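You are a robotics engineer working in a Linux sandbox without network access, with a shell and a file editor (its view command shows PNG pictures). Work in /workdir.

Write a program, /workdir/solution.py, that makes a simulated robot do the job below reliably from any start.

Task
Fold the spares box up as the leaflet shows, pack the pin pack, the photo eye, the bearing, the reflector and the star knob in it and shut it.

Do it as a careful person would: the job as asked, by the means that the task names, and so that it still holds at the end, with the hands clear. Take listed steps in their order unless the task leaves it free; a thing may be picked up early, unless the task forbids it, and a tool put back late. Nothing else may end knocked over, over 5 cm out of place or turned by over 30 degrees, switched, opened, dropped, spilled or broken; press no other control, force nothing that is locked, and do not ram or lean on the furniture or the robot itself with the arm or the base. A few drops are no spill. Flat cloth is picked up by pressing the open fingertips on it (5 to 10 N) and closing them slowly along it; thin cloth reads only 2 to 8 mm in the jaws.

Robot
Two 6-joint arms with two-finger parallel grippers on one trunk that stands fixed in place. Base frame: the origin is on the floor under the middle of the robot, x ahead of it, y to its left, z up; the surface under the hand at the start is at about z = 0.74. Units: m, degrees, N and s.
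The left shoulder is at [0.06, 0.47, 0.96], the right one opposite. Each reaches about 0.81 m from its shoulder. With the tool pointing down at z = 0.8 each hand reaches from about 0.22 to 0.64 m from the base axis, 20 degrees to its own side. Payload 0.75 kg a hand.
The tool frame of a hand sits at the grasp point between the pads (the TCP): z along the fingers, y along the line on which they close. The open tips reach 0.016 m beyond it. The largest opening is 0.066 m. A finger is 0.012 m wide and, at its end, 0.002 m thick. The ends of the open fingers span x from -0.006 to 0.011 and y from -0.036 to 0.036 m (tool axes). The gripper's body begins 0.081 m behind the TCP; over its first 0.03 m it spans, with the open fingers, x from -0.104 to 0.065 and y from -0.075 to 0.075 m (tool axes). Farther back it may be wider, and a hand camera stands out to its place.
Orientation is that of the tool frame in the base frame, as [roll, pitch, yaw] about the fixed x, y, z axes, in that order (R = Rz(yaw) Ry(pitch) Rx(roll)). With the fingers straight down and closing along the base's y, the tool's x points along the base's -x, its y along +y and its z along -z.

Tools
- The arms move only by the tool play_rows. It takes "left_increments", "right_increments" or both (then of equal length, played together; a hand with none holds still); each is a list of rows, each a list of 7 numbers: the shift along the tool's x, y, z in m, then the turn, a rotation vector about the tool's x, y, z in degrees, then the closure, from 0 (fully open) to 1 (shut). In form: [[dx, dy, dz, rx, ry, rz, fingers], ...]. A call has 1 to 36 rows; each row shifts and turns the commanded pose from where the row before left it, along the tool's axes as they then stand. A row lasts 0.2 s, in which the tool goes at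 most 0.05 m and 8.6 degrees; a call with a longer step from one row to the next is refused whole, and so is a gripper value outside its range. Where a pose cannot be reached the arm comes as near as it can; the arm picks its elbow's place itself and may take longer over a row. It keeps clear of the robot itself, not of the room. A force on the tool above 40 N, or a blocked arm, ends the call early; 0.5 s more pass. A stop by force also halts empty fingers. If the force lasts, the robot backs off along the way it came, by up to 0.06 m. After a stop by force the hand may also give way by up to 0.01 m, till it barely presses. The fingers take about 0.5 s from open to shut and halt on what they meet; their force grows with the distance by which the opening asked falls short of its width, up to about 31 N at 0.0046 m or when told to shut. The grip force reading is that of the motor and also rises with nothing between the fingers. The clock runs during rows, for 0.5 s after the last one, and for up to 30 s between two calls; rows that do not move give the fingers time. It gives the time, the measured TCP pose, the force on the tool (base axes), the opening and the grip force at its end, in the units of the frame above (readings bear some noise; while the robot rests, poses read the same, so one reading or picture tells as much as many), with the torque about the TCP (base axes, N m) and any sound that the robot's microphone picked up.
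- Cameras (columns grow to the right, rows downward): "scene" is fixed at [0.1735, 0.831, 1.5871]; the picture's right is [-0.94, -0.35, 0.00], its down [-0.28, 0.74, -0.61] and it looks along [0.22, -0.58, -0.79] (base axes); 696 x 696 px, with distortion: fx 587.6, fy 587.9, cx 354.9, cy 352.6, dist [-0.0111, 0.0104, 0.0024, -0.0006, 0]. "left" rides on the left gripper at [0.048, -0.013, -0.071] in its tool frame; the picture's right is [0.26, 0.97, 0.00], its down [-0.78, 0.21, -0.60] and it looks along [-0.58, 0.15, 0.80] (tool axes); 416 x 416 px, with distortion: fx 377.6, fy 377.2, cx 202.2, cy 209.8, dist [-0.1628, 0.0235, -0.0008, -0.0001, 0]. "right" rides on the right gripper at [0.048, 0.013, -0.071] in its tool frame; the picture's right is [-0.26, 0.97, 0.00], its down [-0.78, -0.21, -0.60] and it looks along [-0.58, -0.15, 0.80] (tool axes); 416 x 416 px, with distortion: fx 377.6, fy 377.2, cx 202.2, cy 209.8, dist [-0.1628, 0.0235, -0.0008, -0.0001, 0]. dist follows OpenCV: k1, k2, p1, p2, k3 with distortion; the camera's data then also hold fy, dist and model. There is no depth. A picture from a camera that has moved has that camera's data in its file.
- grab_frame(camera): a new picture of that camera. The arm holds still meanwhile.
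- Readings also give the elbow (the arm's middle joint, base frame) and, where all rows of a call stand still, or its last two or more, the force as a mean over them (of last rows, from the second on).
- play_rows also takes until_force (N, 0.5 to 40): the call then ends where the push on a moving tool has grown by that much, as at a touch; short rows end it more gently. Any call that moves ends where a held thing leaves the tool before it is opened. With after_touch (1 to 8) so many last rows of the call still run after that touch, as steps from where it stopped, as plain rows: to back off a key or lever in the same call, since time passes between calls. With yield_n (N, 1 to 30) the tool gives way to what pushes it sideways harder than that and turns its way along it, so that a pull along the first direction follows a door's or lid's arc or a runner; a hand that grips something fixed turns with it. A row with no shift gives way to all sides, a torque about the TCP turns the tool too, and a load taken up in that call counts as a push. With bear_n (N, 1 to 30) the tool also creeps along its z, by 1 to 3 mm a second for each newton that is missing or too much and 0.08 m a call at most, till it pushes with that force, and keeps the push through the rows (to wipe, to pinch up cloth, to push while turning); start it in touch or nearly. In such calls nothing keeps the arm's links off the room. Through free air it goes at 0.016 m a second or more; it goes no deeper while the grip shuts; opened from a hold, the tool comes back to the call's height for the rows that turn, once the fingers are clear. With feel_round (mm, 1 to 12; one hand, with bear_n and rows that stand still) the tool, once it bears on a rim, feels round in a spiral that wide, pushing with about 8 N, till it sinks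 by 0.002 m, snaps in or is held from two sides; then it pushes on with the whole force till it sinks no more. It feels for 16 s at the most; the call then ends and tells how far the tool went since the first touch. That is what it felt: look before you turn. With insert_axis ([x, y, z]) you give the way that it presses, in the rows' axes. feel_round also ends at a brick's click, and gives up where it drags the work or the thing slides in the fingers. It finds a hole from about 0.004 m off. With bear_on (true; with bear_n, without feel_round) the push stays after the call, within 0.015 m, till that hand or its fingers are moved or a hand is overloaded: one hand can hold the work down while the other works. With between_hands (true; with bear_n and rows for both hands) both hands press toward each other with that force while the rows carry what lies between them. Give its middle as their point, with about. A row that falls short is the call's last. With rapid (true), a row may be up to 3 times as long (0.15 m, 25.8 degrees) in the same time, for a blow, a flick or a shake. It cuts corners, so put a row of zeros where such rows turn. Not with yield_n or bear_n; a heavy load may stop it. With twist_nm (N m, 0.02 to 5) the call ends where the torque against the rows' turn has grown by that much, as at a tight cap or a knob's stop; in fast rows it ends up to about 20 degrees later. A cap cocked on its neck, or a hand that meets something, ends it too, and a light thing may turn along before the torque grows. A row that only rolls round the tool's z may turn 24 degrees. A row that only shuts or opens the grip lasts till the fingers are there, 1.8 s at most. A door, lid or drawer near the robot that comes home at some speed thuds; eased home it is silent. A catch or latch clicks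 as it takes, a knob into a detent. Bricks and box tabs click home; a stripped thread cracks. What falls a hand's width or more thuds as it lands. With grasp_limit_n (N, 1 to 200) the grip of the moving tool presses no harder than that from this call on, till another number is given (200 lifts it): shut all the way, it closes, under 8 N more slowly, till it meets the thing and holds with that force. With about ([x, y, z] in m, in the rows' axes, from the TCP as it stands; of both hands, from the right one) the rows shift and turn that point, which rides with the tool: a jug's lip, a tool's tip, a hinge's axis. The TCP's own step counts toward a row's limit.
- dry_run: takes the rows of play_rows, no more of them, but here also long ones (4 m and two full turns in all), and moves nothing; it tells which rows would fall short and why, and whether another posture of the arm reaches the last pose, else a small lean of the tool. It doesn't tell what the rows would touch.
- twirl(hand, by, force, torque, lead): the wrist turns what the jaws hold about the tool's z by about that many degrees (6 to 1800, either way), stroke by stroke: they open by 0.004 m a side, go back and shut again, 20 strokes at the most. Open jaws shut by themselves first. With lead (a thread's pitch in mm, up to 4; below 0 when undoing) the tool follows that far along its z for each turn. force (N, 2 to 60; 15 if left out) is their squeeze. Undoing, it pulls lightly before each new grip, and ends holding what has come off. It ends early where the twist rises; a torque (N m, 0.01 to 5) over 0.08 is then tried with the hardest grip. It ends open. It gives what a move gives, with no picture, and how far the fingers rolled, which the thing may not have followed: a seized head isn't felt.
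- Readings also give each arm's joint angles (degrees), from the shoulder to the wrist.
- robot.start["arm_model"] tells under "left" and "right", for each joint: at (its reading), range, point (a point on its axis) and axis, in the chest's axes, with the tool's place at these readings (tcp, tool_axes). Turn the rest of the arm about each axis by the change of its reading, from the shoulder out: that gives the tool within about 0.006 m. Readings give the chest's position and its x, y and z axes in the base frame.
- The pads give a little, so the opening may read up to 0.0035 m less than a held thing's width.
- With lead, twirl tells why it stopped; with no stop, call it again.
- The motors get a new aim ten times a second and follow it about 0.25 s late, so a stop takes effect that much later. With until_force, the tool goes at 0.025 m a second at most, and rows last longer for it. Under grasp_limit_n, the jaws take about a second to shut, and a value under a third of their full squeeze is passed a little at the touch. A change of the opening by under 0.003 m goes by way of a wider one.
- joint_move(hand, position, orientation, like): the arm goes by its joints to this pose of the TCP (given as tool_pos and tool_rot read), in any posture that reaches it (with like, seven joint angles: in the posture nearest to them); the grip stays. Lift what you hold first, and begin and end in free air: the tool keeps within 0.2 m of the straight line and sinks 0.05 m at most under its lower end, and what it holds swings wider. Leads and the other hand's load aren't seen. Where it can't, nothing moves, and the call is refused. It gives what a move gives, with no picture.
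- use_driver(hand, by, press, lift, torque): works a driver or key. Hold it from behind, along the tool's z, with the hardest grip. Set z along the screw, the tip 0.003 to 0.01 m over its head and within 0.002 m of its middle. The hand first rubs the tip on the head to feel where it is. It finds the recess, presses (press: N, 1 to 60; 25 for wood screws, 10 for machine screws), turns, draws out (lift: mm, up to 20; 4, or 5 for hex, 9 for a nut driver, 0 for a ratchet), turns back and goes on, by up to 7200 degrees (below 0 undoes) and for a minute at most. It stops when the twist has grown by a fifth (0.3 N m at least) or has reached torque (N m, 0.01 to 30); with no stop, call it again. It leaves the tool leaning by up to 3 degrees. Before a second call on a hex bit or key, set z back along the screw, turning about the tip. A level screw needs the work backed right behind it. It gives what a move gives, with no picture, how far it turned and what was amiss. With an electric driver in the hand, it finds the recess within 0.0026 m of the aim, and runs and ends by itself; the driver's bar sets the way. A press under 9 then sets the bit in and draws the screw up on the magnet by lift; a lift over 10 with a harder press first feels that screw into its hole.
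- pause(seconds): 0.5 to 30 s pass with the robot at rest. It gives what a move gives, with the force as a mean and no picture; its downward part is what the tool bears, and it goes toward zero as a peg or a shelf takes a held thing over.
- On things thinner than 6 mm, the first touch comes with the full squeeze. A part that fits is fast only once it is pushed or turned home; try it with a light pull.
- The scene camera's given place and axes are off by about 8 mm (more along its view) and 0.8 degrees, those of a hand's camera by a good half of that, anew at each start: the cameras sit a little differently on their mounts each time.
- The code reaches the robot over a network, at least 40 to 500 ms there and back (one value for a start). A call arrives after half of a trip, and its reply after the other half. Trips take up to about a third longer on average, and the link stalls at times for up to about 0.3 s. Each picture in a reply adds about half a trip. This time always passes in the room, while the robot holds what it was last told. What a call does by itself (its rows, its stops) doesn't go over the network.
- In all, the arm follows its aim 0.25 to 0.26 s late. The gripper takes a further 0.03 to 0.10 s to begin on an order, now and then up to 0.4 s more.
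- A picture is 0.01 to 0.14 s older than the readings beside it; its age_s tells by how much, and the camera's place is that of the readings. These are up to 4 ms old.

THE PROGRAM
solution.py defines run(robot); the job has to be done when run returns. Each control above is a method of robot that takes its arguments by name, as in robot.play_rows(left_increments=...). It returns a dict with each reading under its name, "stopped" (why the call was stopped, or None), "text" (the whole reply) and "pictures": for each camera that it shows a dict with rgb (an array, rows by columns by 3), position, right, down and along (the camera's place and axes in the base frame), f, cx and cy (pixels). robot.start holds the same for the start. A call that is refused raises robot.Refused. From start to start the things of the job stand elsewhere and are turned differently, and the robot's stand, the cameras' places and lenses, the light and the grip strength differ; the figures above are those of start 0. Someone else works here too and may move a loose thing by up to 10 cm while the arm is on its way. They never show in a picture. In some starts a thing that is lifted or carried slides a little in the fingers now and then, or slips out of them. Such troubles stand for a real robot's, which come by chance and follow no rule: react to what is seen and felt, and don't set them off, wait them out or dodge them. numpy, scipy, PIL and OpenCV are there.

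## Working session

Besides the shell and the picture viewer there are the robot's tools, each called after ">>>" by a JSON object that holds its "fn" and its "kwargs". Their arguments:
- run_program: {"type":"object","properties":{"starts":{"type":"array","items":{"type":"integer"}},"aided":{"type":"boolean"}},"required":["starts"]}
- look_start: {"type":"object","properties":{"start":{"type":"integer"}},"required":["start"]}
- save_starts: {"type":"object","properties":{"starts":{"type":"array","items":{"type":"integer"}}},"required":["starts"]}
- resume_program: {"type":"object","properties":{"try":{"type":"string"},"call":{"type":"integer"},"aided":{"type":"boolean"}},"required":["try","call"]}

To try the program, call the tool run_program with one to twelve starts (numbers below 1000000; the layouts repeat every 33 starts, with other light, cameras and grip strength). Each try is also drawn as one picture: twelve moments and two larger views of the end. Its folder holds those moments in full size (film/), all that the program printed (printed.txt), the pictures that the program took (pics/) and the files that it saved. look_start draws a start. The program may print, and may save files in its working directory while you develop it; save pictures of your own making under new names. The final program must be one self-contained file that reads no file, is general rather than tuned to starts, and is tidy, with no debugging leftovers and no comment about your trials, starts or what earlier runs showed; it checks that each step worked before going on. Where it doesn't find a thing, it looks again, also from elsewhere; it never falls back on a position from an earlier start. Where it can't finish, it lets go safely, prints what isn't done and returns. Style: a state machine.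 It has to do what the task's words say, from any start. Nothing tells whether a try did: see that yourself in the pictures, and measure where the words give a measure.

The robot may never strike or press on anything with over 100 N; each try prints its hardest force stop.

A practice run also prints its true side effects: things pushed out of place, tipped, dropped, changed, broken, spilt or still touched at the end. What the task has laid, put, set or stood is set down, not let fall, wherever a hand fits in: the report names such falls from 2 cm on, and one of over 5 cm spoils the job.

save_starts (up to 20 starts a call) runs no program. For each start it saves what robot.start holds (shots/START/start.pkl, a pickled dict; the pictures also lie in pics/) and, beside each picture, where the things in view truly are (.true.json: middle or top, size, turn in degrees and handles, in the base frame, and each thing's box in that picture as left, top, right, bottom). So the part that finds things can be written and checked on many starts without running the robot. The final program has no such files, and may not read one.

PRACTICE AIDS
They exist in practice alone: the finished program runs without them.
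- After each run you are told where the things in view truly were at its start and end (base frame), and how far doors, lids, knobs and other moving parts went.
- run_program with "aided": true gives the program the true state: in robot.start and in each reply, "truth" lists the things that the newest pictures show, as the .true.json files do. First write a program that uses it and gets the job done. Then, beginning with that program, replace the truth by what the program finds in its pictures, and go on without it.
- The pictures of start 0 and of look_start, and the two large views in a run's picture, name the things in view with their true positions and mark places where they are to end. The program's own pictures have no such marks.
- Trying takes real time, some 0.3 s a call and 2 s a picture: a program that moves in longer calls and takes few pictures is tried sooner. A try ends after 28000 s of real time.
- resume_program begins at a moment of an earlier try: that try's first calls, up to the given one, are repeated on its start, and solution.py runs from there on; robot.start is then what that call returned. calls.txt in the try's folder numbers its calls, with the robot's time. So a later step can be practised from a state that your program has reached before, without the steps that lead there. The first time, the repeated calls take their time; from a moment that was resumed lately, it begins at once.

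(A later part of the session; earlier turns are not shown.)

```bash
cd /workdir; cat lib/a_geo.py lib/b_box.py lib/c_see.py
```

```text
import copy

import cv2
import numpy as np
from scipy.spatial.transform import Rotation

# Lengths are in millimetres and angles in degrees; heights count from the table top.
TABLE_HEIGHT = 740.0
X, Y, Z = np.eye(3)


# ---------------------------------------------------------------- geometry

def vec(*values):
    return np.array(values, float)


def unit(v):
    return np.asarray(v, float) / np.linalg.norm(v)


def rot(v):
    """The rotation matrix of a rotation vector."""
    return cv2.Rodrigues(np.radians(np.asarray(v, float)))[0]


def rotvec(R):
    return Rotation.from_matrix(R).as_rotvec(degrees=True)


def heading(a):
    return vec(np.cos(np.radians(a)), np.sin(np.radians(a)), 0)


def bearing(v):
    return np.degrees(np.arctan2(v[1], v[0]))


def wrap(a, period=360):
    return (a + period / 2) % period - period / 2


def sin(a):
    return np.sin(np.radians(a))


def cos(a):
    return np.cos(np.radians(a))


def from_metres(p):
    return np.array(p, float) * 1000 - TABLE_HEIGHT * Z


def to_metres(p):
    return [float(v) for v in (p + TABLE_HEIGHT * Z) / 1000]


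def tool(yaw, lean=0, towards=0):
    """Fingers down with the hand camera looking towards the heading yaw; the tips then swing by lean towards a heading."""
    return rot(-lean * heading(towards + 90)) @ rot(yaw * Z) @ np.diag([-1., 1, -1])


# ---------------------------------------------------------------- arm kinematics (poses are those of the fingertips)

HANDS = ('left', 'right')
MIRROR = {'left': -1, 'right': 1}
SHOULDER = {'left': vec(60, 470, 220), 'right': vec(60, -470, 220)}
UPPER_ARM, FOREARM, HAND_LENGTH, BEND = 305.9, 300.0, 215.7, 11.31
TIP_BEYOND_TCP = 16.0


def chain(hand, q):
    """Points on the six joint axes, the axes, and the pose of the fingertips."""
    m = MIRROR[hand]
    waist = rot(m * q[0] * Z)
    fore = waist @ rot((q[1] + q[2]) * Y)
    rolled = fore @ rot(m * q[3] * Z)
    R = rolled @ rot(q[4] * Y) @ rot(m * q[5] * Z)
    elbow = SHOULDER[hand] + UPPER_ARM * (waist @ rot((q[1] + BEND) * Y))[:, 2]
    wrist = elbow + FOREARM * fore[:, 2]
    points = np.array([SHOULDER[hand], SHOULDER[hand], elbow, wrist, wrist, wrist])
    axes = np.array([m * Z, waist[:, 1], waist[:, 1], m * fore[:, 2], rolled[:, 1], m * R[:, 2]])
    return points, axes, wrist + HAND_LENGTH * R[:, 2], R


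def forward(hand, q):
    return chain(hand, q)[2:]


def jacobian(hand, q):
    """Shift of the tips (mm) and turn of the hand (degrees) for one degree of each joint."""
    points, axes, p, _ = chain(hand, q)
    return np.radians(np.cross(axes, p - points)).T, axes.T


def inverse(hand, p, R):
    """The six joint angles of a pose, or None beyond the arm's length."""
    m = MIRROR[hand]
    w = p - HAND_LENGTH * R[:, 2] - SHOULDER[hand]
    d = np.linalg.norm(w)
    if d > UPPER_ARM + FOREARM - 0.1:
        return None
    slope = np.degrees(np.arccos(w[2] / d))
    a = slope - np.degrees(np.arccos((UPPER_ARM ** 2 + d * d - FOREARM ** 2) / (2 * UPPER_ARM * d)))
    b = slope + np.degrees(np.arccos((FOREARM ** 2 + d * d - UPPER_ARM ** 2) / (2 * FOREARM * d)))
    M = (rot(bearing(w) * Z) @ rot(b * Y)).T @ R
    return vec(m * bearing(w), a - BEND, b - a + BEND, m * bearing(M[:, 2]),
               np.degrees(np.arccos(np.clip(M[2, 2], -1, 1))), m * bearing([-M[2, 0], M[2, 1]]))


def room(hand, p, R):
    """How many degrees a pose leaves before the nearest joint limit or straight joint (below 0: out of reach)."""
    q = inverse(hand, p, R)
    if q is None:
        return -np.linalg.norm(p - HAND_LENGTH * R[:, 2] - SHOULDER[hand]) + UPPER_ARM + FOREARM - 10
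    return min((q - vec(-175, -104, 20, -175, 6, -175)).min(), (vec(175, 70, 178, 175, 126, 175) - q).min())


# ---------------------------------------------------------------- the box

CARD = 3.0


def both_ways(half):
    """An outline from its half on the +x side."""
    return half + [(-x, y) for x, y in reversed(half)]


def box_panels():
    """Each panel of the flat blank: its parent, a point of its crease, the way out from the crease, its outline.

    The base is centred on the origin and +y points to the lid. Names end in + or - by their side of the x axis.
    """
    panels = {
        'base': (None, (0, 0), (0, 0), both_ways([(86.5, -79), (86.5, 79)])),
        'front': ('base', (0, -79), (0, -1), both_ways([(87.2, -126.3), (87.2, -84), (86, -79)])),
        'top': ('front', (0, -124), (0, -1), both_ways([(83.3, -131), (83.3, -124)])),
        'inner': ('top', (0, -131), (0, -1), both_ways([(80.2, -175), (83.5, -131)])),
        'back': ('base', (0, 79), (0, 1), both_ways([(85.7, 79), (85.7, 124)])),
        'lid': ('back', (0, 124), (0, 1), both_ways([(82.5, 124), (82.5, 272.5)])),
        'flap': ('lid', (0, 272.5), (0, 1), both_ways([(77, 272.5), (65.5, 310)])),
    }
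    paired = {
        'side': ('base', (86.5, 0), (1, 0), [(86.5, -76), (131.5, -76), (131.5, 76), (86.5, 76)]),
        'front ear': ('side', (109, -76), (0, -1), [(88.5, -136), (119.5, -136), (129.5, -115), (129.5, -76), (88.5, -76)]),
        'back ear': ('side', (109, 76), (0, 1), [(88.5, 76), (129.5, 76), (129.5, 109), (119, 129), (88.5, 129)]),
        'wing': ('lid', (82.5, 200), (1, 0), [(82.5, 130), (94, 135), (103, 145), (119, 172), (119, 252), (82.5, 267)]),
    }
    for sign, mark in ((1, '+'), (-1, '-')):
        for name, (parent, at, out, outline) in paired.items():
            panels[name + mark] = (parent + mark if parent in paired else parent, (sign * at[0], at[1]),
                                   (sign * out[0], out[1]), [(sign * x, y) for x, y in outline][::sign])
    return panels


PANELS = box_panels()
NAMES = list(PANELS)
CREASES = NAMES[1:]


def carried_by(name):
    """The creases between the base and a panel."""
    return [] if name == 'base' else [name] + carried_by(PANELS[name][0])


class Box:
    """Where the box stands (p: the middle of the base's underside, R: its axes) and how far each crease is folded."""

    def __init__(self, p, R, fold=None):
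        self.p, self.R = np.array(p, float), np.array(R, float)
        self.fold = {**dict.fromkeys(CREASES, 0.0), **(fold or {})}

    def but(self, fold=None):
        return Box(self.p, self.R, {**self.fold, **(fold or {})})

    @property
    def yaw(self):
        return bearing(self.R[:, 0])

    def at(self, x, y, z=0):
        return self.p + self.R @ vec(x, y, z)

    def local(self, point):
        return (point - self.p) @ self.R

    def frames(self):
        """For each panel the turn and shift that take the flat blank's middle plane to its place."""
        frames = {'base': (self.R, self.at(0, 0, CARD / 2))}
        for name in CREASES:
            parent, at, out, _ = PANELS[name]
            R, t = frames[parent]
            turn = rot(self.fold[name] * vec(out[1], -out[0], 0))
            at = vec(*at, 0)
            frames[name] = R @ turn, t + R @ (at - turn @ at)
        return frames

    def on(self, name, x, y, z=0):
        """A point of the flat blank (z from its middle plane) as it now lies with its panel."""
        R, t = self.frames()[name]
        return t + R @ vec(x, y, z)


# ---------------------------------------------------------------- pictures

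def sample(image, uv):
    uv = np.asarray(uv, np.float32)
    flat = uv.reshape(len(uv), -1, 2)
    return cv2.remap(image, flat[..., 0], flat[..., 1], cv2.INTER_LINEAR, borderMode=cv2.BORDER_REPLICATE).reshape(
        uv.shape[:-1] + image.shape[2:])


def disc(radius):
    return cv2.getStructuringElement(cv2.MORPH_ELLIPSE, (2 * radius + 1,) * 2)


class View:
    """A picture freed of distortion, with its camera's place p and axes R (columns: right, down, along)."""

    def __init__(self, camera, picture):
        self.camera = camera
        self.focal = vec(picture['f'], picture.get('fy', picture['f']))
        self.centre = vec(picture['cx'], picture['cy'])
        K = np.array([[self.focal[0], 0, self.centre[0]], [0, self.focal[1], self.centre[1]], [0, 0, 1]])
        self.rgb = cv2.undistort(np.ascontiguousarray(picture['rgb']), K, np.array(picture.get('dist', [0] * 5), float))
        self.size = len(self.rgb)
        u, _, vt = np.linalg.svd(np.array([picture['right'], picture['down'], picture['along']]).T)
        self.p, self.R = from_metres(picture['position']), u @ vt
        self.soft = cv2.GaussianBlur(self.rgb.astype(np.float32), (0, 0), 0.7)
        red, blue = self.soft[..., 0], self.soft[..., 2]
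        self.tan = (red - blue) / (red + blue + 120)
        dark = ((self.soft.max(2) < 75) & (self.tan < 0.08)).astype(np.uint8)
        thick = 2 if camera == 'scene' else 5
        self.hidden = cv2.dilate(cv2.morphologyEx(dark, cv2.MORPH_OPEN, disc(thick)), disc(thick)).astype(np.float32)

    def project(self, points):
        local = (np.asarray(points) - self.p) @ self.R
        return local[..., :2] / np.maximum(local[..., 2:], 1) * self.focal + self.centre

    def rays(self, uv):
        plane = (np.asarray(uv, float) - self.centre) / self.focal
        return np.concatenate([plane, np.ones_like(plane[..., :1])], -1) @ self.R.T

    def at_height(self, uv, z):
        rays = self.rays(uv)
        return self.p + rays * ((z - self.p[2]) / rays[..., 2:])

    def inside(self, uv, margin=0):
        return np.all((uv > margin) & (uv < self.size - 1 - margin), -1)


# ---------------------------------------------------------------- fitting the box to pictures

TABS = [[(s * 32, -178.5), (s * 61.5, -178.5), (s * 64, -175), (s * 30, -175)][::s] for s in (1, -1)]
SLOTS = [[(s * 29, -75.3), (s * 29, -71.3), (s * 64.7, -71.3), (s * 64.7, -75.3)][::s] for s in (1, -1)]
SHEETS = [(name, PANELS[name][3]) for name in NAMES] + [('inner', tab) for tab in TABS]


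def sides_of(outline):
    """Starting corners, directions, lengths and outward normals of an anticlockwise outline."""
    corners = np.array(outline, float)
    along = np.roll(corners, -1, 0) - corners
    length = np.linalg.norm(along, axis=1)
    along /= length[:, None]
    return corners, along, length, along[:, ::-1] * (1, -1)


def within(outline, xy, margin=0.0):
    corners, _, _, out = sides_of(outline)
    return np.all(xy @ out.T - (corners * out).sum(1) < margin, -1)


def rim_points(spacing=3.0):
    """Points along all panel borders in the flat blank: panel, place, outward normal and whether it is a cut edge."""
    rows = []
    for name, outline in SHEETS + [('base', slot) for slot in SLOTS]:
        for corner, along, length, out in zip(*sides_of(outline)):
            count = int((length - 2) / spacing + 1)
            for t in (np.arange(count) + 0.5) / count * (length - 2) + 1:
                rows.append((NAMES.index(name), *(corner + t * along), *out))
    rows = np.array(rows)
    beyond = rows[:, 1:3] + 0.5 * rows[:, 3:5]
    joined = np.any([within(outline, beyond) for _, outline in SHEETS], 0)
    cut = ~joined | np.any([within(slot[::-1], beyond) for slot in SLOTS], 0)
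    return rows[:, 0].astype(int), np.c_[rows[:, 1:3], 0 * cut], np.c_[rows[:, 3:5], 0 * cut], cut


RIM_PANEL, RIM_POINT, RIM_OUT, RIM_CUT = rim_points()
CARRIES = np.array([[crease in carried_by(name) for crease in CREASES] for name in NAMES])


def card_depth(frames, view, uv):
    """How far along each pixel's ray the first card face lies, and that face's panel (-1 for none)."""
    rays = view.rays(uv)
    depth, panel = np.full(len(uv), np.inf), np.full(len(uv), -1)
    for name, outline in SHEETS:
        R, t = frames[name]
        eye, way = (view.p - t) @ R, rays @ R
        reach = (np.sign(eye[2]) * CARD / 2 - eye[2]) / (way[:, 2] + 1e-9)
        xy = eye[:2] + way[:, :2] * reach[:, None]
        hit = (reach > 0) & (reach < depth) & within(outline, xy, 0.01)
        if name == 'base':
            hit &= ~np.any([within(slot[::-1], xy) for slot in SLOTS], 0)
        depth[hit], panel[hit] = reach[hit], NAMES.index(name)
    return depth, panel


def visible_rim(box, view):
    """The rim points at which this view should show tan card ending: place, pixel, outward pixel normal, panel."""
    frames = box.frames()
    R = np.array([frames[name][0] for name in NAMES])[RIM_PANEL]
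    t = np.array([frames[name][1] for name in NAMES])[RIM_PANEL]
    middle, out, normal = t + np.einsum('nij,nj->ni', R, RIM_POINT), np.einsum('nij,nj->ni', R, RIM_OUT), R[:, :, 2]
    face = normal * np.sign(((view.p - middle) * normal).sum(1))[:, None]
    points = middle + face * CARD / 2
    uv = view.project(points)
    depth = (points - view.p) @ view.R[:, 2]
    along = view.project(points + np.cross(normal, out)) - uv
    across = along[:, ::-1] * (1, -1) / (np.linalg.norm(along, axis=1)[:, None] + 1e-9)
    spread = ((view.project(points + out) - uv) * across).sum(1)
    across *= np.sign(spread)[:, None]
    dark_width = ((view.project(points - face * CARD) - uv) * across).sum(1)
    keep = view.inside(uv, 3) & (depth > 30) & (np.abs(spread) > 0.08)
    points, uv, across, panel, depth = points[keep], uv[keep], across[keep], RIM_PANEL[keep], depth[keep]
    dark = (RIM_CUT & (dark_width > 1.5))[keep]
    seen = (card_depth(frames, view, uv - 0.5 * across)[1] == panel) & (card_depth(frames, view, uv - 2.5 * across)[1] >= 0)
    behind = card_depth(frames, view, uv + 1.5 * across)[0]
    clear = np.isinf(behind) & np.isinf(card_depth(frames, view, uv + 0.5 * across)[0])
    keep = seen & (clear | (dark & (behind > depth + 1.5)))
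    return points[keep], uv[keep], across[keep], panel[keep]


def find_borders(view, uv, across, reach):
    """For each expected border the offset at which the card really ends; also whether it was found or is hidden."""
    reach = np.broadcast_to(reach, len(uv))[:, None]
    steps = np.arange(-np.ceil(reach.max()) - 1.5, reach.max() + 1.6, 0.5)
    line = uv[:, None] + steps[:, None] * across[:, None]
    tan = sample(view.tan, line)
    drop = tan[:, :-4] - tan[:, 4:]
    steps, line = steps[2:-2], line[:, 2:-2]
    peak = (drop[:, 1:-1] >= drop[:, :-2]) & (drop[:, 1:-1] > drop[:, 2:]) & (drop[:, 1:-1] > 0.035)
    peak &= (sample(view.hidden, line[:, 1:-1]) < 0.5) & view.inside(line[:, 1:-1], 2) & (np.abs(steps[1:-1]) <= reach)
    score = peak * np.minimum(drop[:, 1:-1], 0.1) * np.exp(-(steps[1:-1] / reach) ** 2 * 2)
    best = score.argmax(1) + 1
    a, b, c = (drop[np.arange(len(uv)), best + k] for k in (-1, 0, 1))
    offset = steps[best] + 0.25 * (a - c) / np.minimum(a - 2 * b + c, -1e-6)
    return offset, score.max(1) > 0, sample(view.hidden, uv) > 0.5


def pixel_slopes(view, points, across):
    """Pixels along each normal for one millimetre of each point's shift."""
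    local = (points - view.p) @ view.R
    weighted = across * view.focal
    return np.c_[weighted, -(weighted * local[:, :2]).sum(1) / local[:, 2]] / local[:, 2:] @ view.R.T


def rigid_columns(slopes, points, pivot):
    return np.c_[slopes, np.radians(np.cross(points - pivot, slopes))]
```

```bash
cd /workdir; cat lib/d_est.py lib/e_arm.py lib/f_fold.py
```

```text
# ---------------------------------------------------------------- what is known of the arms, the cameras and the box

OFFSET = {'left': slice(0, 6), 'right': slice(18, 24)}
PLAY = {'left': slice(6, 12), 'right': slice(24, 30)}
MOUNT = {'left': slice(12, 18), 'right': slice(30, 36), 'scene': slice(36, 42)}
STAND, FOLDS = slice(42, 48), slice(48, 62)
OFFSET_SPREAD, PLAY_SPREAD = vec(0.8, 0.4, 0.5, 2.5, 1.5, 2), vec(0.08, 0.08, 0.1, 0.25, 0.25, 0.2)


def read_pose(readings, hand):
    R = Rotation.from_euler('xyz', readings[hand + '_tool_rot'], degrees=True).as_matrix()
    return from_metres(readings[hand + '_tool_pos']) + TIP_BEYOND_TCP * R[:, 2], R


class Belief:
    """A Kalman filter over the joints' offsets and play, the cameras' mounts, the box's place and its creases."""

    def __init__(self, start):
        arm = np.r_[OFFSET_SPREAD, PLAY_SPREAD, 4, 4, 4, 0.4, 0.4, 0.4]
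        self.x = np.zeros(FOLDS.stop)
        self.P = np.diag(np.r_[arm, arm, 7, 7, 9, 0.7, 0.7, 0.7, 10, 10, 0.1, 0.05, 0.05, 3, np.full(len(CREASES), 0.2)] ** 2)
        self.level = np.eye(3)
        self.seat = {}
        for hand in HANDS:
            p, R = read_pose(start, hand)
            view = View(hand, start['pictures'][hand])
            self.seat[hand] = (view.p - p) @ R, R.T @ view.R

    def copy(self):
        twin = copy.copy(self)
        twin.x, twin.P = self.x.copy(), self.P.copy()
        return twin

    @property
    def box(self):
        stand = self.x[STAND]
        return Box(stand[:3], rot(stand[3:] * (1, 1, 0)) @ rot(stand[5] * Z), dict(zip(CREASES, self.x[FOLDS])))

    def offsets(self, hand):
        return self.x[OFFSET[hand]] + self.x[PLAY[hand]]

    def reset(self, where, mean, spread):
        self.x[where] = mean
        self.P[where, :] = self.P[:, where] = 0
        index = np.arange(len(self.x))[where]
        self.P[index, index] = np.square(spread)

    def expect_box(self, p=None, yaw=None, shift=5.0, turn=2.0, tilt=0.3):
        """The box may have moved: take it to stand about here, on the table."""
        p = self.box.p if p is None else p
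        yaw = self.x[STAND][5] if yaw is None else yaw
        self.reset(STAND, [p[0], p[1], 0, 0, 0, yaw], [shift, shift, 0.1 + tilt, tilt, tilt, turn])

    def expect_fold(self, name, angle=None, spread=5.0):
        index = FOLDS.start + CREASES.index(name)
        self.reset(index, self.x[index] if angle is None else angle, spread)

    def adopt(self, view):
        """Notes the joint readings behind a new picture."""
        view.given = view.p, view.R
        if view.camera in HANDS:
            at, axes = self.seat[view.camera]
            R = view.R @ axes.T
            view.joints = inverse(view.camera, view.p - R @ at, R)
            self.reset(PLAY[view.camera], 0, PLAY_SPREAD)
        self.place(view)
        return view

    def place(self, view):
        """Puts a view's camera where it is believed to have been."""
        mount = self.x[MOUNT[view.camera]]
        if view.camera == 'scene':
            view.p, view.R = view.given[0] + mount[:3], rot(mount[3:]) @ view.given[1]
        else:
            at, axes = self.seat[view.camera]
            view.chain = chain(view.camera, view.joints + self.offsets(view.camera))
            p, R = view.chain[2:]
            view.p, view.R = p + R @ (at + mount[:3]), R @ rot(mount[3:]) @ axes

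    def camera_columns(self, view, points, slopes, on_hand=False):
        """How the state moves fixed points (or points that ride on the hand) across a picture."""
        J = np.zeros((len(points), len(self.x)))
        mount = -rigid_columns(slopes, points, view.p)
        if view.camera in HANDS:
            pivots, axes, _, R = view.chain
            mount = np.c_[mount[:, :3] @ R, mount[:, 3:] @ R]
            if not on_hand:
                turns = np.radians(np.cross(points[:, None] - pivots, slopes[:, None]))
                J[:, OFFSET[view.camera]] = J[:, PLAY[view.camera]] = -(turns * axes).sum(2)
        J[:, MOUNT[view.camera]] = mount
        return J

    def rim_columns(self, view, points, across, panel):
        box = self.box
        slopes = pixel_slopes(view, points, across)
        J = self.camera_columns(view, points, slopes)
        J[:, STAND] = rigid_columns(slopes, points, box.p)
        frames = box.frames()
        for k, name in enumerate(CREASES):
            (R, t), (_, at, out, _) = frames[name], PANELS[name]
            turn = np.radians(np.cross(points - t - R @ vec(*at, 0), slopes)) @ R @ vec(out[1], -out[0], 0)
            J[:, FOLDS.start + k] = turn * CARRIES[panel, k]
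        return J

    def observe(self, J, miss, spread):
        gain = self.P @ J.T @ np.linalg.inv(J @ self.P @ J.T + np.eye(len(J)) * spread ** 2)
        self.x += gain @ miss
        self.P -= gain @ J @ self.P

    def fit_fingertips(self, view, opening):
        """Finds the camera's shift on its mount from the corners of the open fingertips; tells whether they were seen."""
        p, R = view.chain[2:]
        m = -MIRROR[view.camera]
        corners = np.array([p + R @ vec(7.5, side * m * (opening / 2 + 1), 0) for side in (-1, 1)])
        window = np.stack(np.meshgrid(*[np.arange(-55, 55, 0.5)] * 2), -1)
        misses = []
        for uv, way in zip(view.project(corners), (unit((0.8 * m, -0.6)), unit((-0.15 * m, -1)))):
            light = sample(view.soft.sum(2), window + uv)
            _, labels, stats, _ = cv2.connectedComponentsWithStats((light < np.percentile(light, [3, 60]).mean()).astype(np.uint8))
            finger = window[labels == 1 + stats[1:, cv2.CC_STAT_AREA].argmax()]
            misses.append(finger[finger @ way > (finger @ way).max() - 0.4].mean(0))
        points, across = np.repeat(corners, 2, 0), np.tile(np.eye(2), (2, 1))
        J = self.camera_columns(view, points, pixel_slopes(view, points, across), on_hand=True)
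        miss = np.ravel(misses)
        if miss @ np.linalg.solve(J @ self.P @ J.T + np.eye(4) * 4, miss) > 22:
            return False
        self.observe(J, miss, 2.0)
        self.place(view)
        return True

    def fit(self, views, widest=40):
        """Fits the box's borders to the views; gives the counts of border points that match and that do not."""
        prior, weight = self.x.copy(), np.linalg.inv(self.P)
        for limit in [r for r in (40, 30, 20, 14, 9, 6, 4) if r <= widest] + [3, 3]:
            rows, misses, scales, tried = [], [], [], 0
            for view in views:
                self.place(view)
                points, uv, across, panel = visible_rim(self.box, view)
                if len(points) == 0:
                    continue
                J = self.rim_columns(view, points, across, panel)
                doubt = np.sqrt(np.einsum('ij,jk,ik->i', J, self.P, J))
                reach = np.clip(2.5 * doubt, 3, limit)
                offset, found, hidden = find_borders(view, uv, across, reach)
                tried += (found | ~hidden).sum()
                rows.append(J[found]), misses.append(offset[found]), scales.append(np.maximum(reach[found] / 5, 0.7))
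            if not rows:
                return 0, 0
            J, miss, scale = np.concatenate(rows), np.concatenate(misses), np.concatenate(scales)
            step = np.zeros(len(prior))
            for soften in (3, 2, 1, 1):
                w = 1 / (1 + ((miss - J @ step) / (soften * scale)) ** 2) / (3 * scale) ** 2
                H = J.T @ (J * w[:, None]) + weight
                step = np.linalg.solve(H, J.T @ (w * miss) - weight @ (self.x - prior))
            self.x += step
        self.P = np.linalg.inv(H)
        self.surprise = (self.x - prior) @ weight @ (self.x - prior)
        for view in views:
            self.place(view)
        matched = int((np.abs(miss - J @ step) < 1.5).sum())
        return matched, int(tried - matched)


# ---------------------------------------------------------------- moving the arms

WIDEST, LEAST_CHANGE = 66.0, 3.3
JOINT_GIVE = vec(0.73, 0.22, 0.25, 1.05, 0.7, 4.0)  # degrees for each newton metre


class Trouble(Exception):
    """A step cannot be done as planned."""


def trailing(q, way):
    """How far each joint's aim must lead for the joint to rest at q after moving the given way (-1 to 1)."""
    upper, fore = sin(q[1] + BEND), sin(q[1] + q[2])
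    high = vec(0.3, -0.3 - 0.3 * upper, 0.05, 0.25, 0.2, 0.3)
    low = vec(-0.28, -0.39 - 1.25 * upper - 0.79 * fore, -0.85, -0.05, -0.05, -0.25)
    return (high + low) / 2 + way * (high - low) / 2


def to(p=None, R=None, gap=None, push=None):
    """A waypoint: place and axes of the fingertips, gap between them, force to exert. None keeps what was before."""
    return p, R, gap, None if push is None else np.zeros(3) + push


def raised(hand, p, R, height):
    """The pose lifted to at least a height, and drawn in as far as the arm's length then asks."""
    p = vec(p[0], p[1], max(p[2], height))
    for _ in range(10):
        if room(hand, p, R) < 0.5:
            p = p + 5 * unit((SHOULDER[hand] - p) * (1, 1, 0))
    return p, R


class Arm:
    """Turns true fingertip poses into rows, allowing for the joints' offsets, friction and give."""

    def __init__(self, rig, hand):
        self.rig, self.hand = rig, hand
        self.way, self.push = np.zeros(6), np.zeros(3)
        self.gap = self.order = min(self.opening, WIDEST)
        self.settle()

    @property
    def joints(self):
        return inverse(self.hand, *read_pose(self.rig.readings, self.hand))

    @property
    def pose(self):
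        return forward(self.hand, self.joints + self.rig.belief.offsets(self.hand))

    @property
    def opening(self):
        return self.rig.readings[self.hand + '_opening'] * 1000

    @property
    def squeeze(self):
        return self.rig.readings[self.hand + '_finger_force']

    @property
    def force(self):
        return np.array(self.rig.readings[self.hand + '_contact_force'])

    def settle(self):
        """In free air: takes the arm's aim to be the one that leaves it where it now rests."""
        self.goal = self.joints
        self.aim = forward(self.hand, self.goal + trailing(self.goal, self.way))
        self.p, self.R = self.pose

    def halt(self):
        """After a stop the robot aims where it stands."""
        self.goal, self.aim, self.push = self.joints, read_pose(self.rig.readings, self.hand), np.zeros(3)
        self.p, self.R = self.pose

    def solve(self, p, R):
        if room(self.hand, p, R) < 0:
            raise Trouble(f'the {self.hand} hand cannot reach {p.round()}')
        return inverse(self.hand, p, R) - self.rig.belief.offsets(self.hand)

    def steps(self, waypoints, stride, turn):
        p, R, gap, push = self.p, self.R, self.gap, self.push
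        steps = []
        for waypoint in waypoints:
            p1, R1, gap1, push1 = (old if new is None else new for old, new in zip((p, R, gap, push), waypoint))
            swing = rotvec(R.T @ R1)
            need = max(np.linalg.norm(p1 - p) / stride, np.linalg.norm(swing) / turn, np.linalg.norm(push1 - push) / 4)
            count = max(1, int(np.ceil(need - 1e-6)))
            steps += [(p + (p1 - p) * t, R @ rot(swing * t), gap + (gap1 - gap) * t, push + (push1 - push) * t)
                      for t in np.arange(1, count + 1) / count]
            p, R, gap, push = p1, R1, gap1, push1
        return steps

    def orders(self, gaps):
        """The gripper's orders for a run of gaps: it answers a small change by opening first, so changes are pooled."""
        orders = [gaps[-1]]
        for gap in gaps[-2::-1]:
            orders.append(gap if abs(gap - orders[-1]) > LEAST_CHANGE else orders[-1])
        return [self.order if abs(order - self.order) <= LEAST_CHANGE else order for order in orders[::-1]]

    def row(self, step, order):
        q = self.solve(*step[:2])
        load = np.degrees(jacobian(self.hand, q)[0]).T @ step[3] / 1000
        loaded = min(1, np.linalg.norm(step[3]) / 8)
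        self.way = np.clip(self.way + (q - self.goal) / 0.08, -1, 1)
        way = (1 - loaded) * self.way + loaded * 0.6 * np.clip(load / 2, -1, 1)
        p, R = forward(self.hand, q + JOINT_GIVE * load + trailing(q, way))
        p0, R0 = self.aim
        shift = (p - TIP_BEYOND_TCP * R[:, 2] - p0 + TIP_BEYOND_TCP * R0[:, 2]) @ R0
        turn = rotvec(R0.T @ R)
        shift, turn = shift * min(1, 49.5 / (np.linalg.norm(shift) + 1e-9)), turn * min(1, 8.5 / (np.linalg.norm(turn) + 1e-9))
        R = R0 @ rot(turn)
        self.goal, self.aim = q, (p0 + R0 @ shift + TIP_BEYOND_TCP * (R - R0)[:, 2], R)
        self.p, self.R, self.gap, self.push = step
        self.order = order
        return [float(v) for v in (*shift / 1000, *turn, np.clip(1 - order / WIDEST, 0, 1))]


class Rig:
    """The robot: both arms, the cameras and the belief that ties them to the box."""

    def __init__(self, robot):
        self.robot, self.readings = robot, robot.start
        self.belief = Belief(robot.start)
        self.arm = {hand: Arm(self, hand) for hand in HANDS}

    def move(self, stride=25.0, turn=6.0, free=False, **moves):
        """Leads the named hands through their waypoints together; tells whether they went all the way."""
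        options = {key: moves.pop(key) for key in list(moves) if key not in HANDS}
        paths = {hand: self.arm[hand].steps(waypoints, stride, turn) for hand, waypoints in moves.items()}
        length = max(map(len, paths.values()))
        for hand, path in paths.items():
            path += [path[-1]] * (length - len(path))
            for step in path:
                self.arm[hand].solve(*step[:2])
            paths[hand] = list(zip(path, self.arm[hand].orders([step[2] for step in path])))
        for first in range(0, length, 36):
            rows = {hand + '_increments': [self.arm[hand].row(*step) for step in path[first:first + 36]]
                    for hand, path in paths.items()}
            self.readings = self.robot.play_rows(**rows, **options)
            if self.readings['stopped'] or 'out of reach' in self.readings['text']:
                for hand in paths:
                    self.arm[hand].halt()
                return False
        if free:
            for hand in paths:
                self.arm[hand].settle()
        return True

    def travel(self, hand, p, R, gap=None, height=90.0):
        """Through free air: up to a height, across by the joints and down again."""
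        arm = self.arm[hand]
        ends = [inverse(hand, *raised(hand, at, axes, height)) for at, axes in ((arm.p, arm.R), (p, R))]
        count = int(np.abs(ends[1] - ends[0]).max() / 7) + 1
        across = [forward(hand, ends[0] + (ends[1] - ends[0]) * t) for t in np.linspace(0, 1, count + 1)]
        floor = min(across[0][0][2], across[-1][0][2])
        across = [to(*raised(hand, at, axes, floor)) for at, axes in across]
        if not self.move(**{hand: across[:1] + [to(*across[0][:2], gap, 0)] + across[1:] + [to(p, R)]}, stride=40, turn=8, free=True):
            raise Trouble(f'the {hand} arm was stopped on its way: {self.readings["stopped"]}')

    def aimed(self, hand, target, distance, azimuth, elevation, spin=0):
        """The fingertips' pose at which the hand camera looks at a target, along a heading and downwards."""
        along = cos(elevation) * heading(azimuth) - sin(elevation) * Z
        right = heading(azimuth + 90)
        at, axes = self.belief.seat[hand]
        R = rot(spin * along) @ np.c_[right, np.cross(along, right), along] @ axes.T
        return target - distance * along - R @ at, R

    def picture(self, camera):
        return self.belief.adopt(View(camera, self.robot.grab_frame(camera=camera)['pictures'][camera]))


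# ---------------------------------------------------------------- folding a flap that lies on the table, with one hand

class Crease:
    """The upright plane across a crease whose parent panel lies on the table: u points outwards, z up.

    The inner finger stands on the parent and the outer finger works the flap. Roll swings the tips outwards.
    """

    def __init__(self, box, hand, name, along):
        parent, at, out, outline = PANELS[name]
        self.length = (np.subtract(outline, at) @ out).max()
        R, t = box.frames()[parent]
        self.origin = (t + R @ (vec(*at, 0) + along * vec(-out[1], out[0], 0))) * (1, 1, 0)
        self.heading = bearing(R @ vec(*out, 0))
        facing = bearing(self.origin - SHOULDER[hand])
        self.side = 1 if abs(wrap(self.heading - 90 - facing)) < 90 else -1
        self.pitch = 0

    def point(self, u, z):
        return self.origin + u * heading(self.heading) + z * Z

    def axes(self, roll):
        return tool(self.heading - 90 * self.side, roll, self.heading) @ rot(self.pitch * max(0, roll) / 42 * Y)

    def force(self, inwards, down):
        return -inwards * heading(self.heading) - down * Z

    def inner(self, u, z, roll, width, gap=None, push=None):
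        """The waypoint that puts the inner finger's tip at (u, z)."""
        tip = self.point(u + width / 2 * cos(roll), z + width / 2 * sin(roll))
        return to(tip, self.axes(roll), width if gap is None else gap, push)

    def outer(self, u, z, roll, width, push=None):
        return self.inner(u - width * cos(roll), z - width * sin(roll), roll, width, None, push)

    def skin(self, fold, radius=None):
        """(u, z) of the flap's outer face, at its edge or at a radius."""
        radius = self.length if radius is None else radius
        return vec(radius * cos(fold) + CARD / 2 * sin(fold), CARD / 2 + radius * sin(fold) - CARD / 2 * cos(fold))

    def contact(self, inside, fold, roll):
        """The gap at which the outer finger meets the flap, and how far above its tip the flap's edge then is."""
        u, z = self.skin(fold) + (inside, -CARD)
        width, depth = u * cos(roll) + z * sin(roll), z * cos(roll) - u * sin(roll)
        if fold - roll > 90:
            width = (inside * sin(fold) + CARD / 2) / sin(fold - roll)
        return width, depth

    def rolling(self, inside, fold, roll, rolls):
        """The folds that the flap passes when its edge sticks to the rolling outer finger."""
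        folds = np.arange(0.0, 135, 0.25)
        depth = self.contact(inside, fold, roll)[1]
        return [folds[np.argmin([abs(self.contact(inside, f, r)[1] - depth) for f in folds])] for r in rolls]
```

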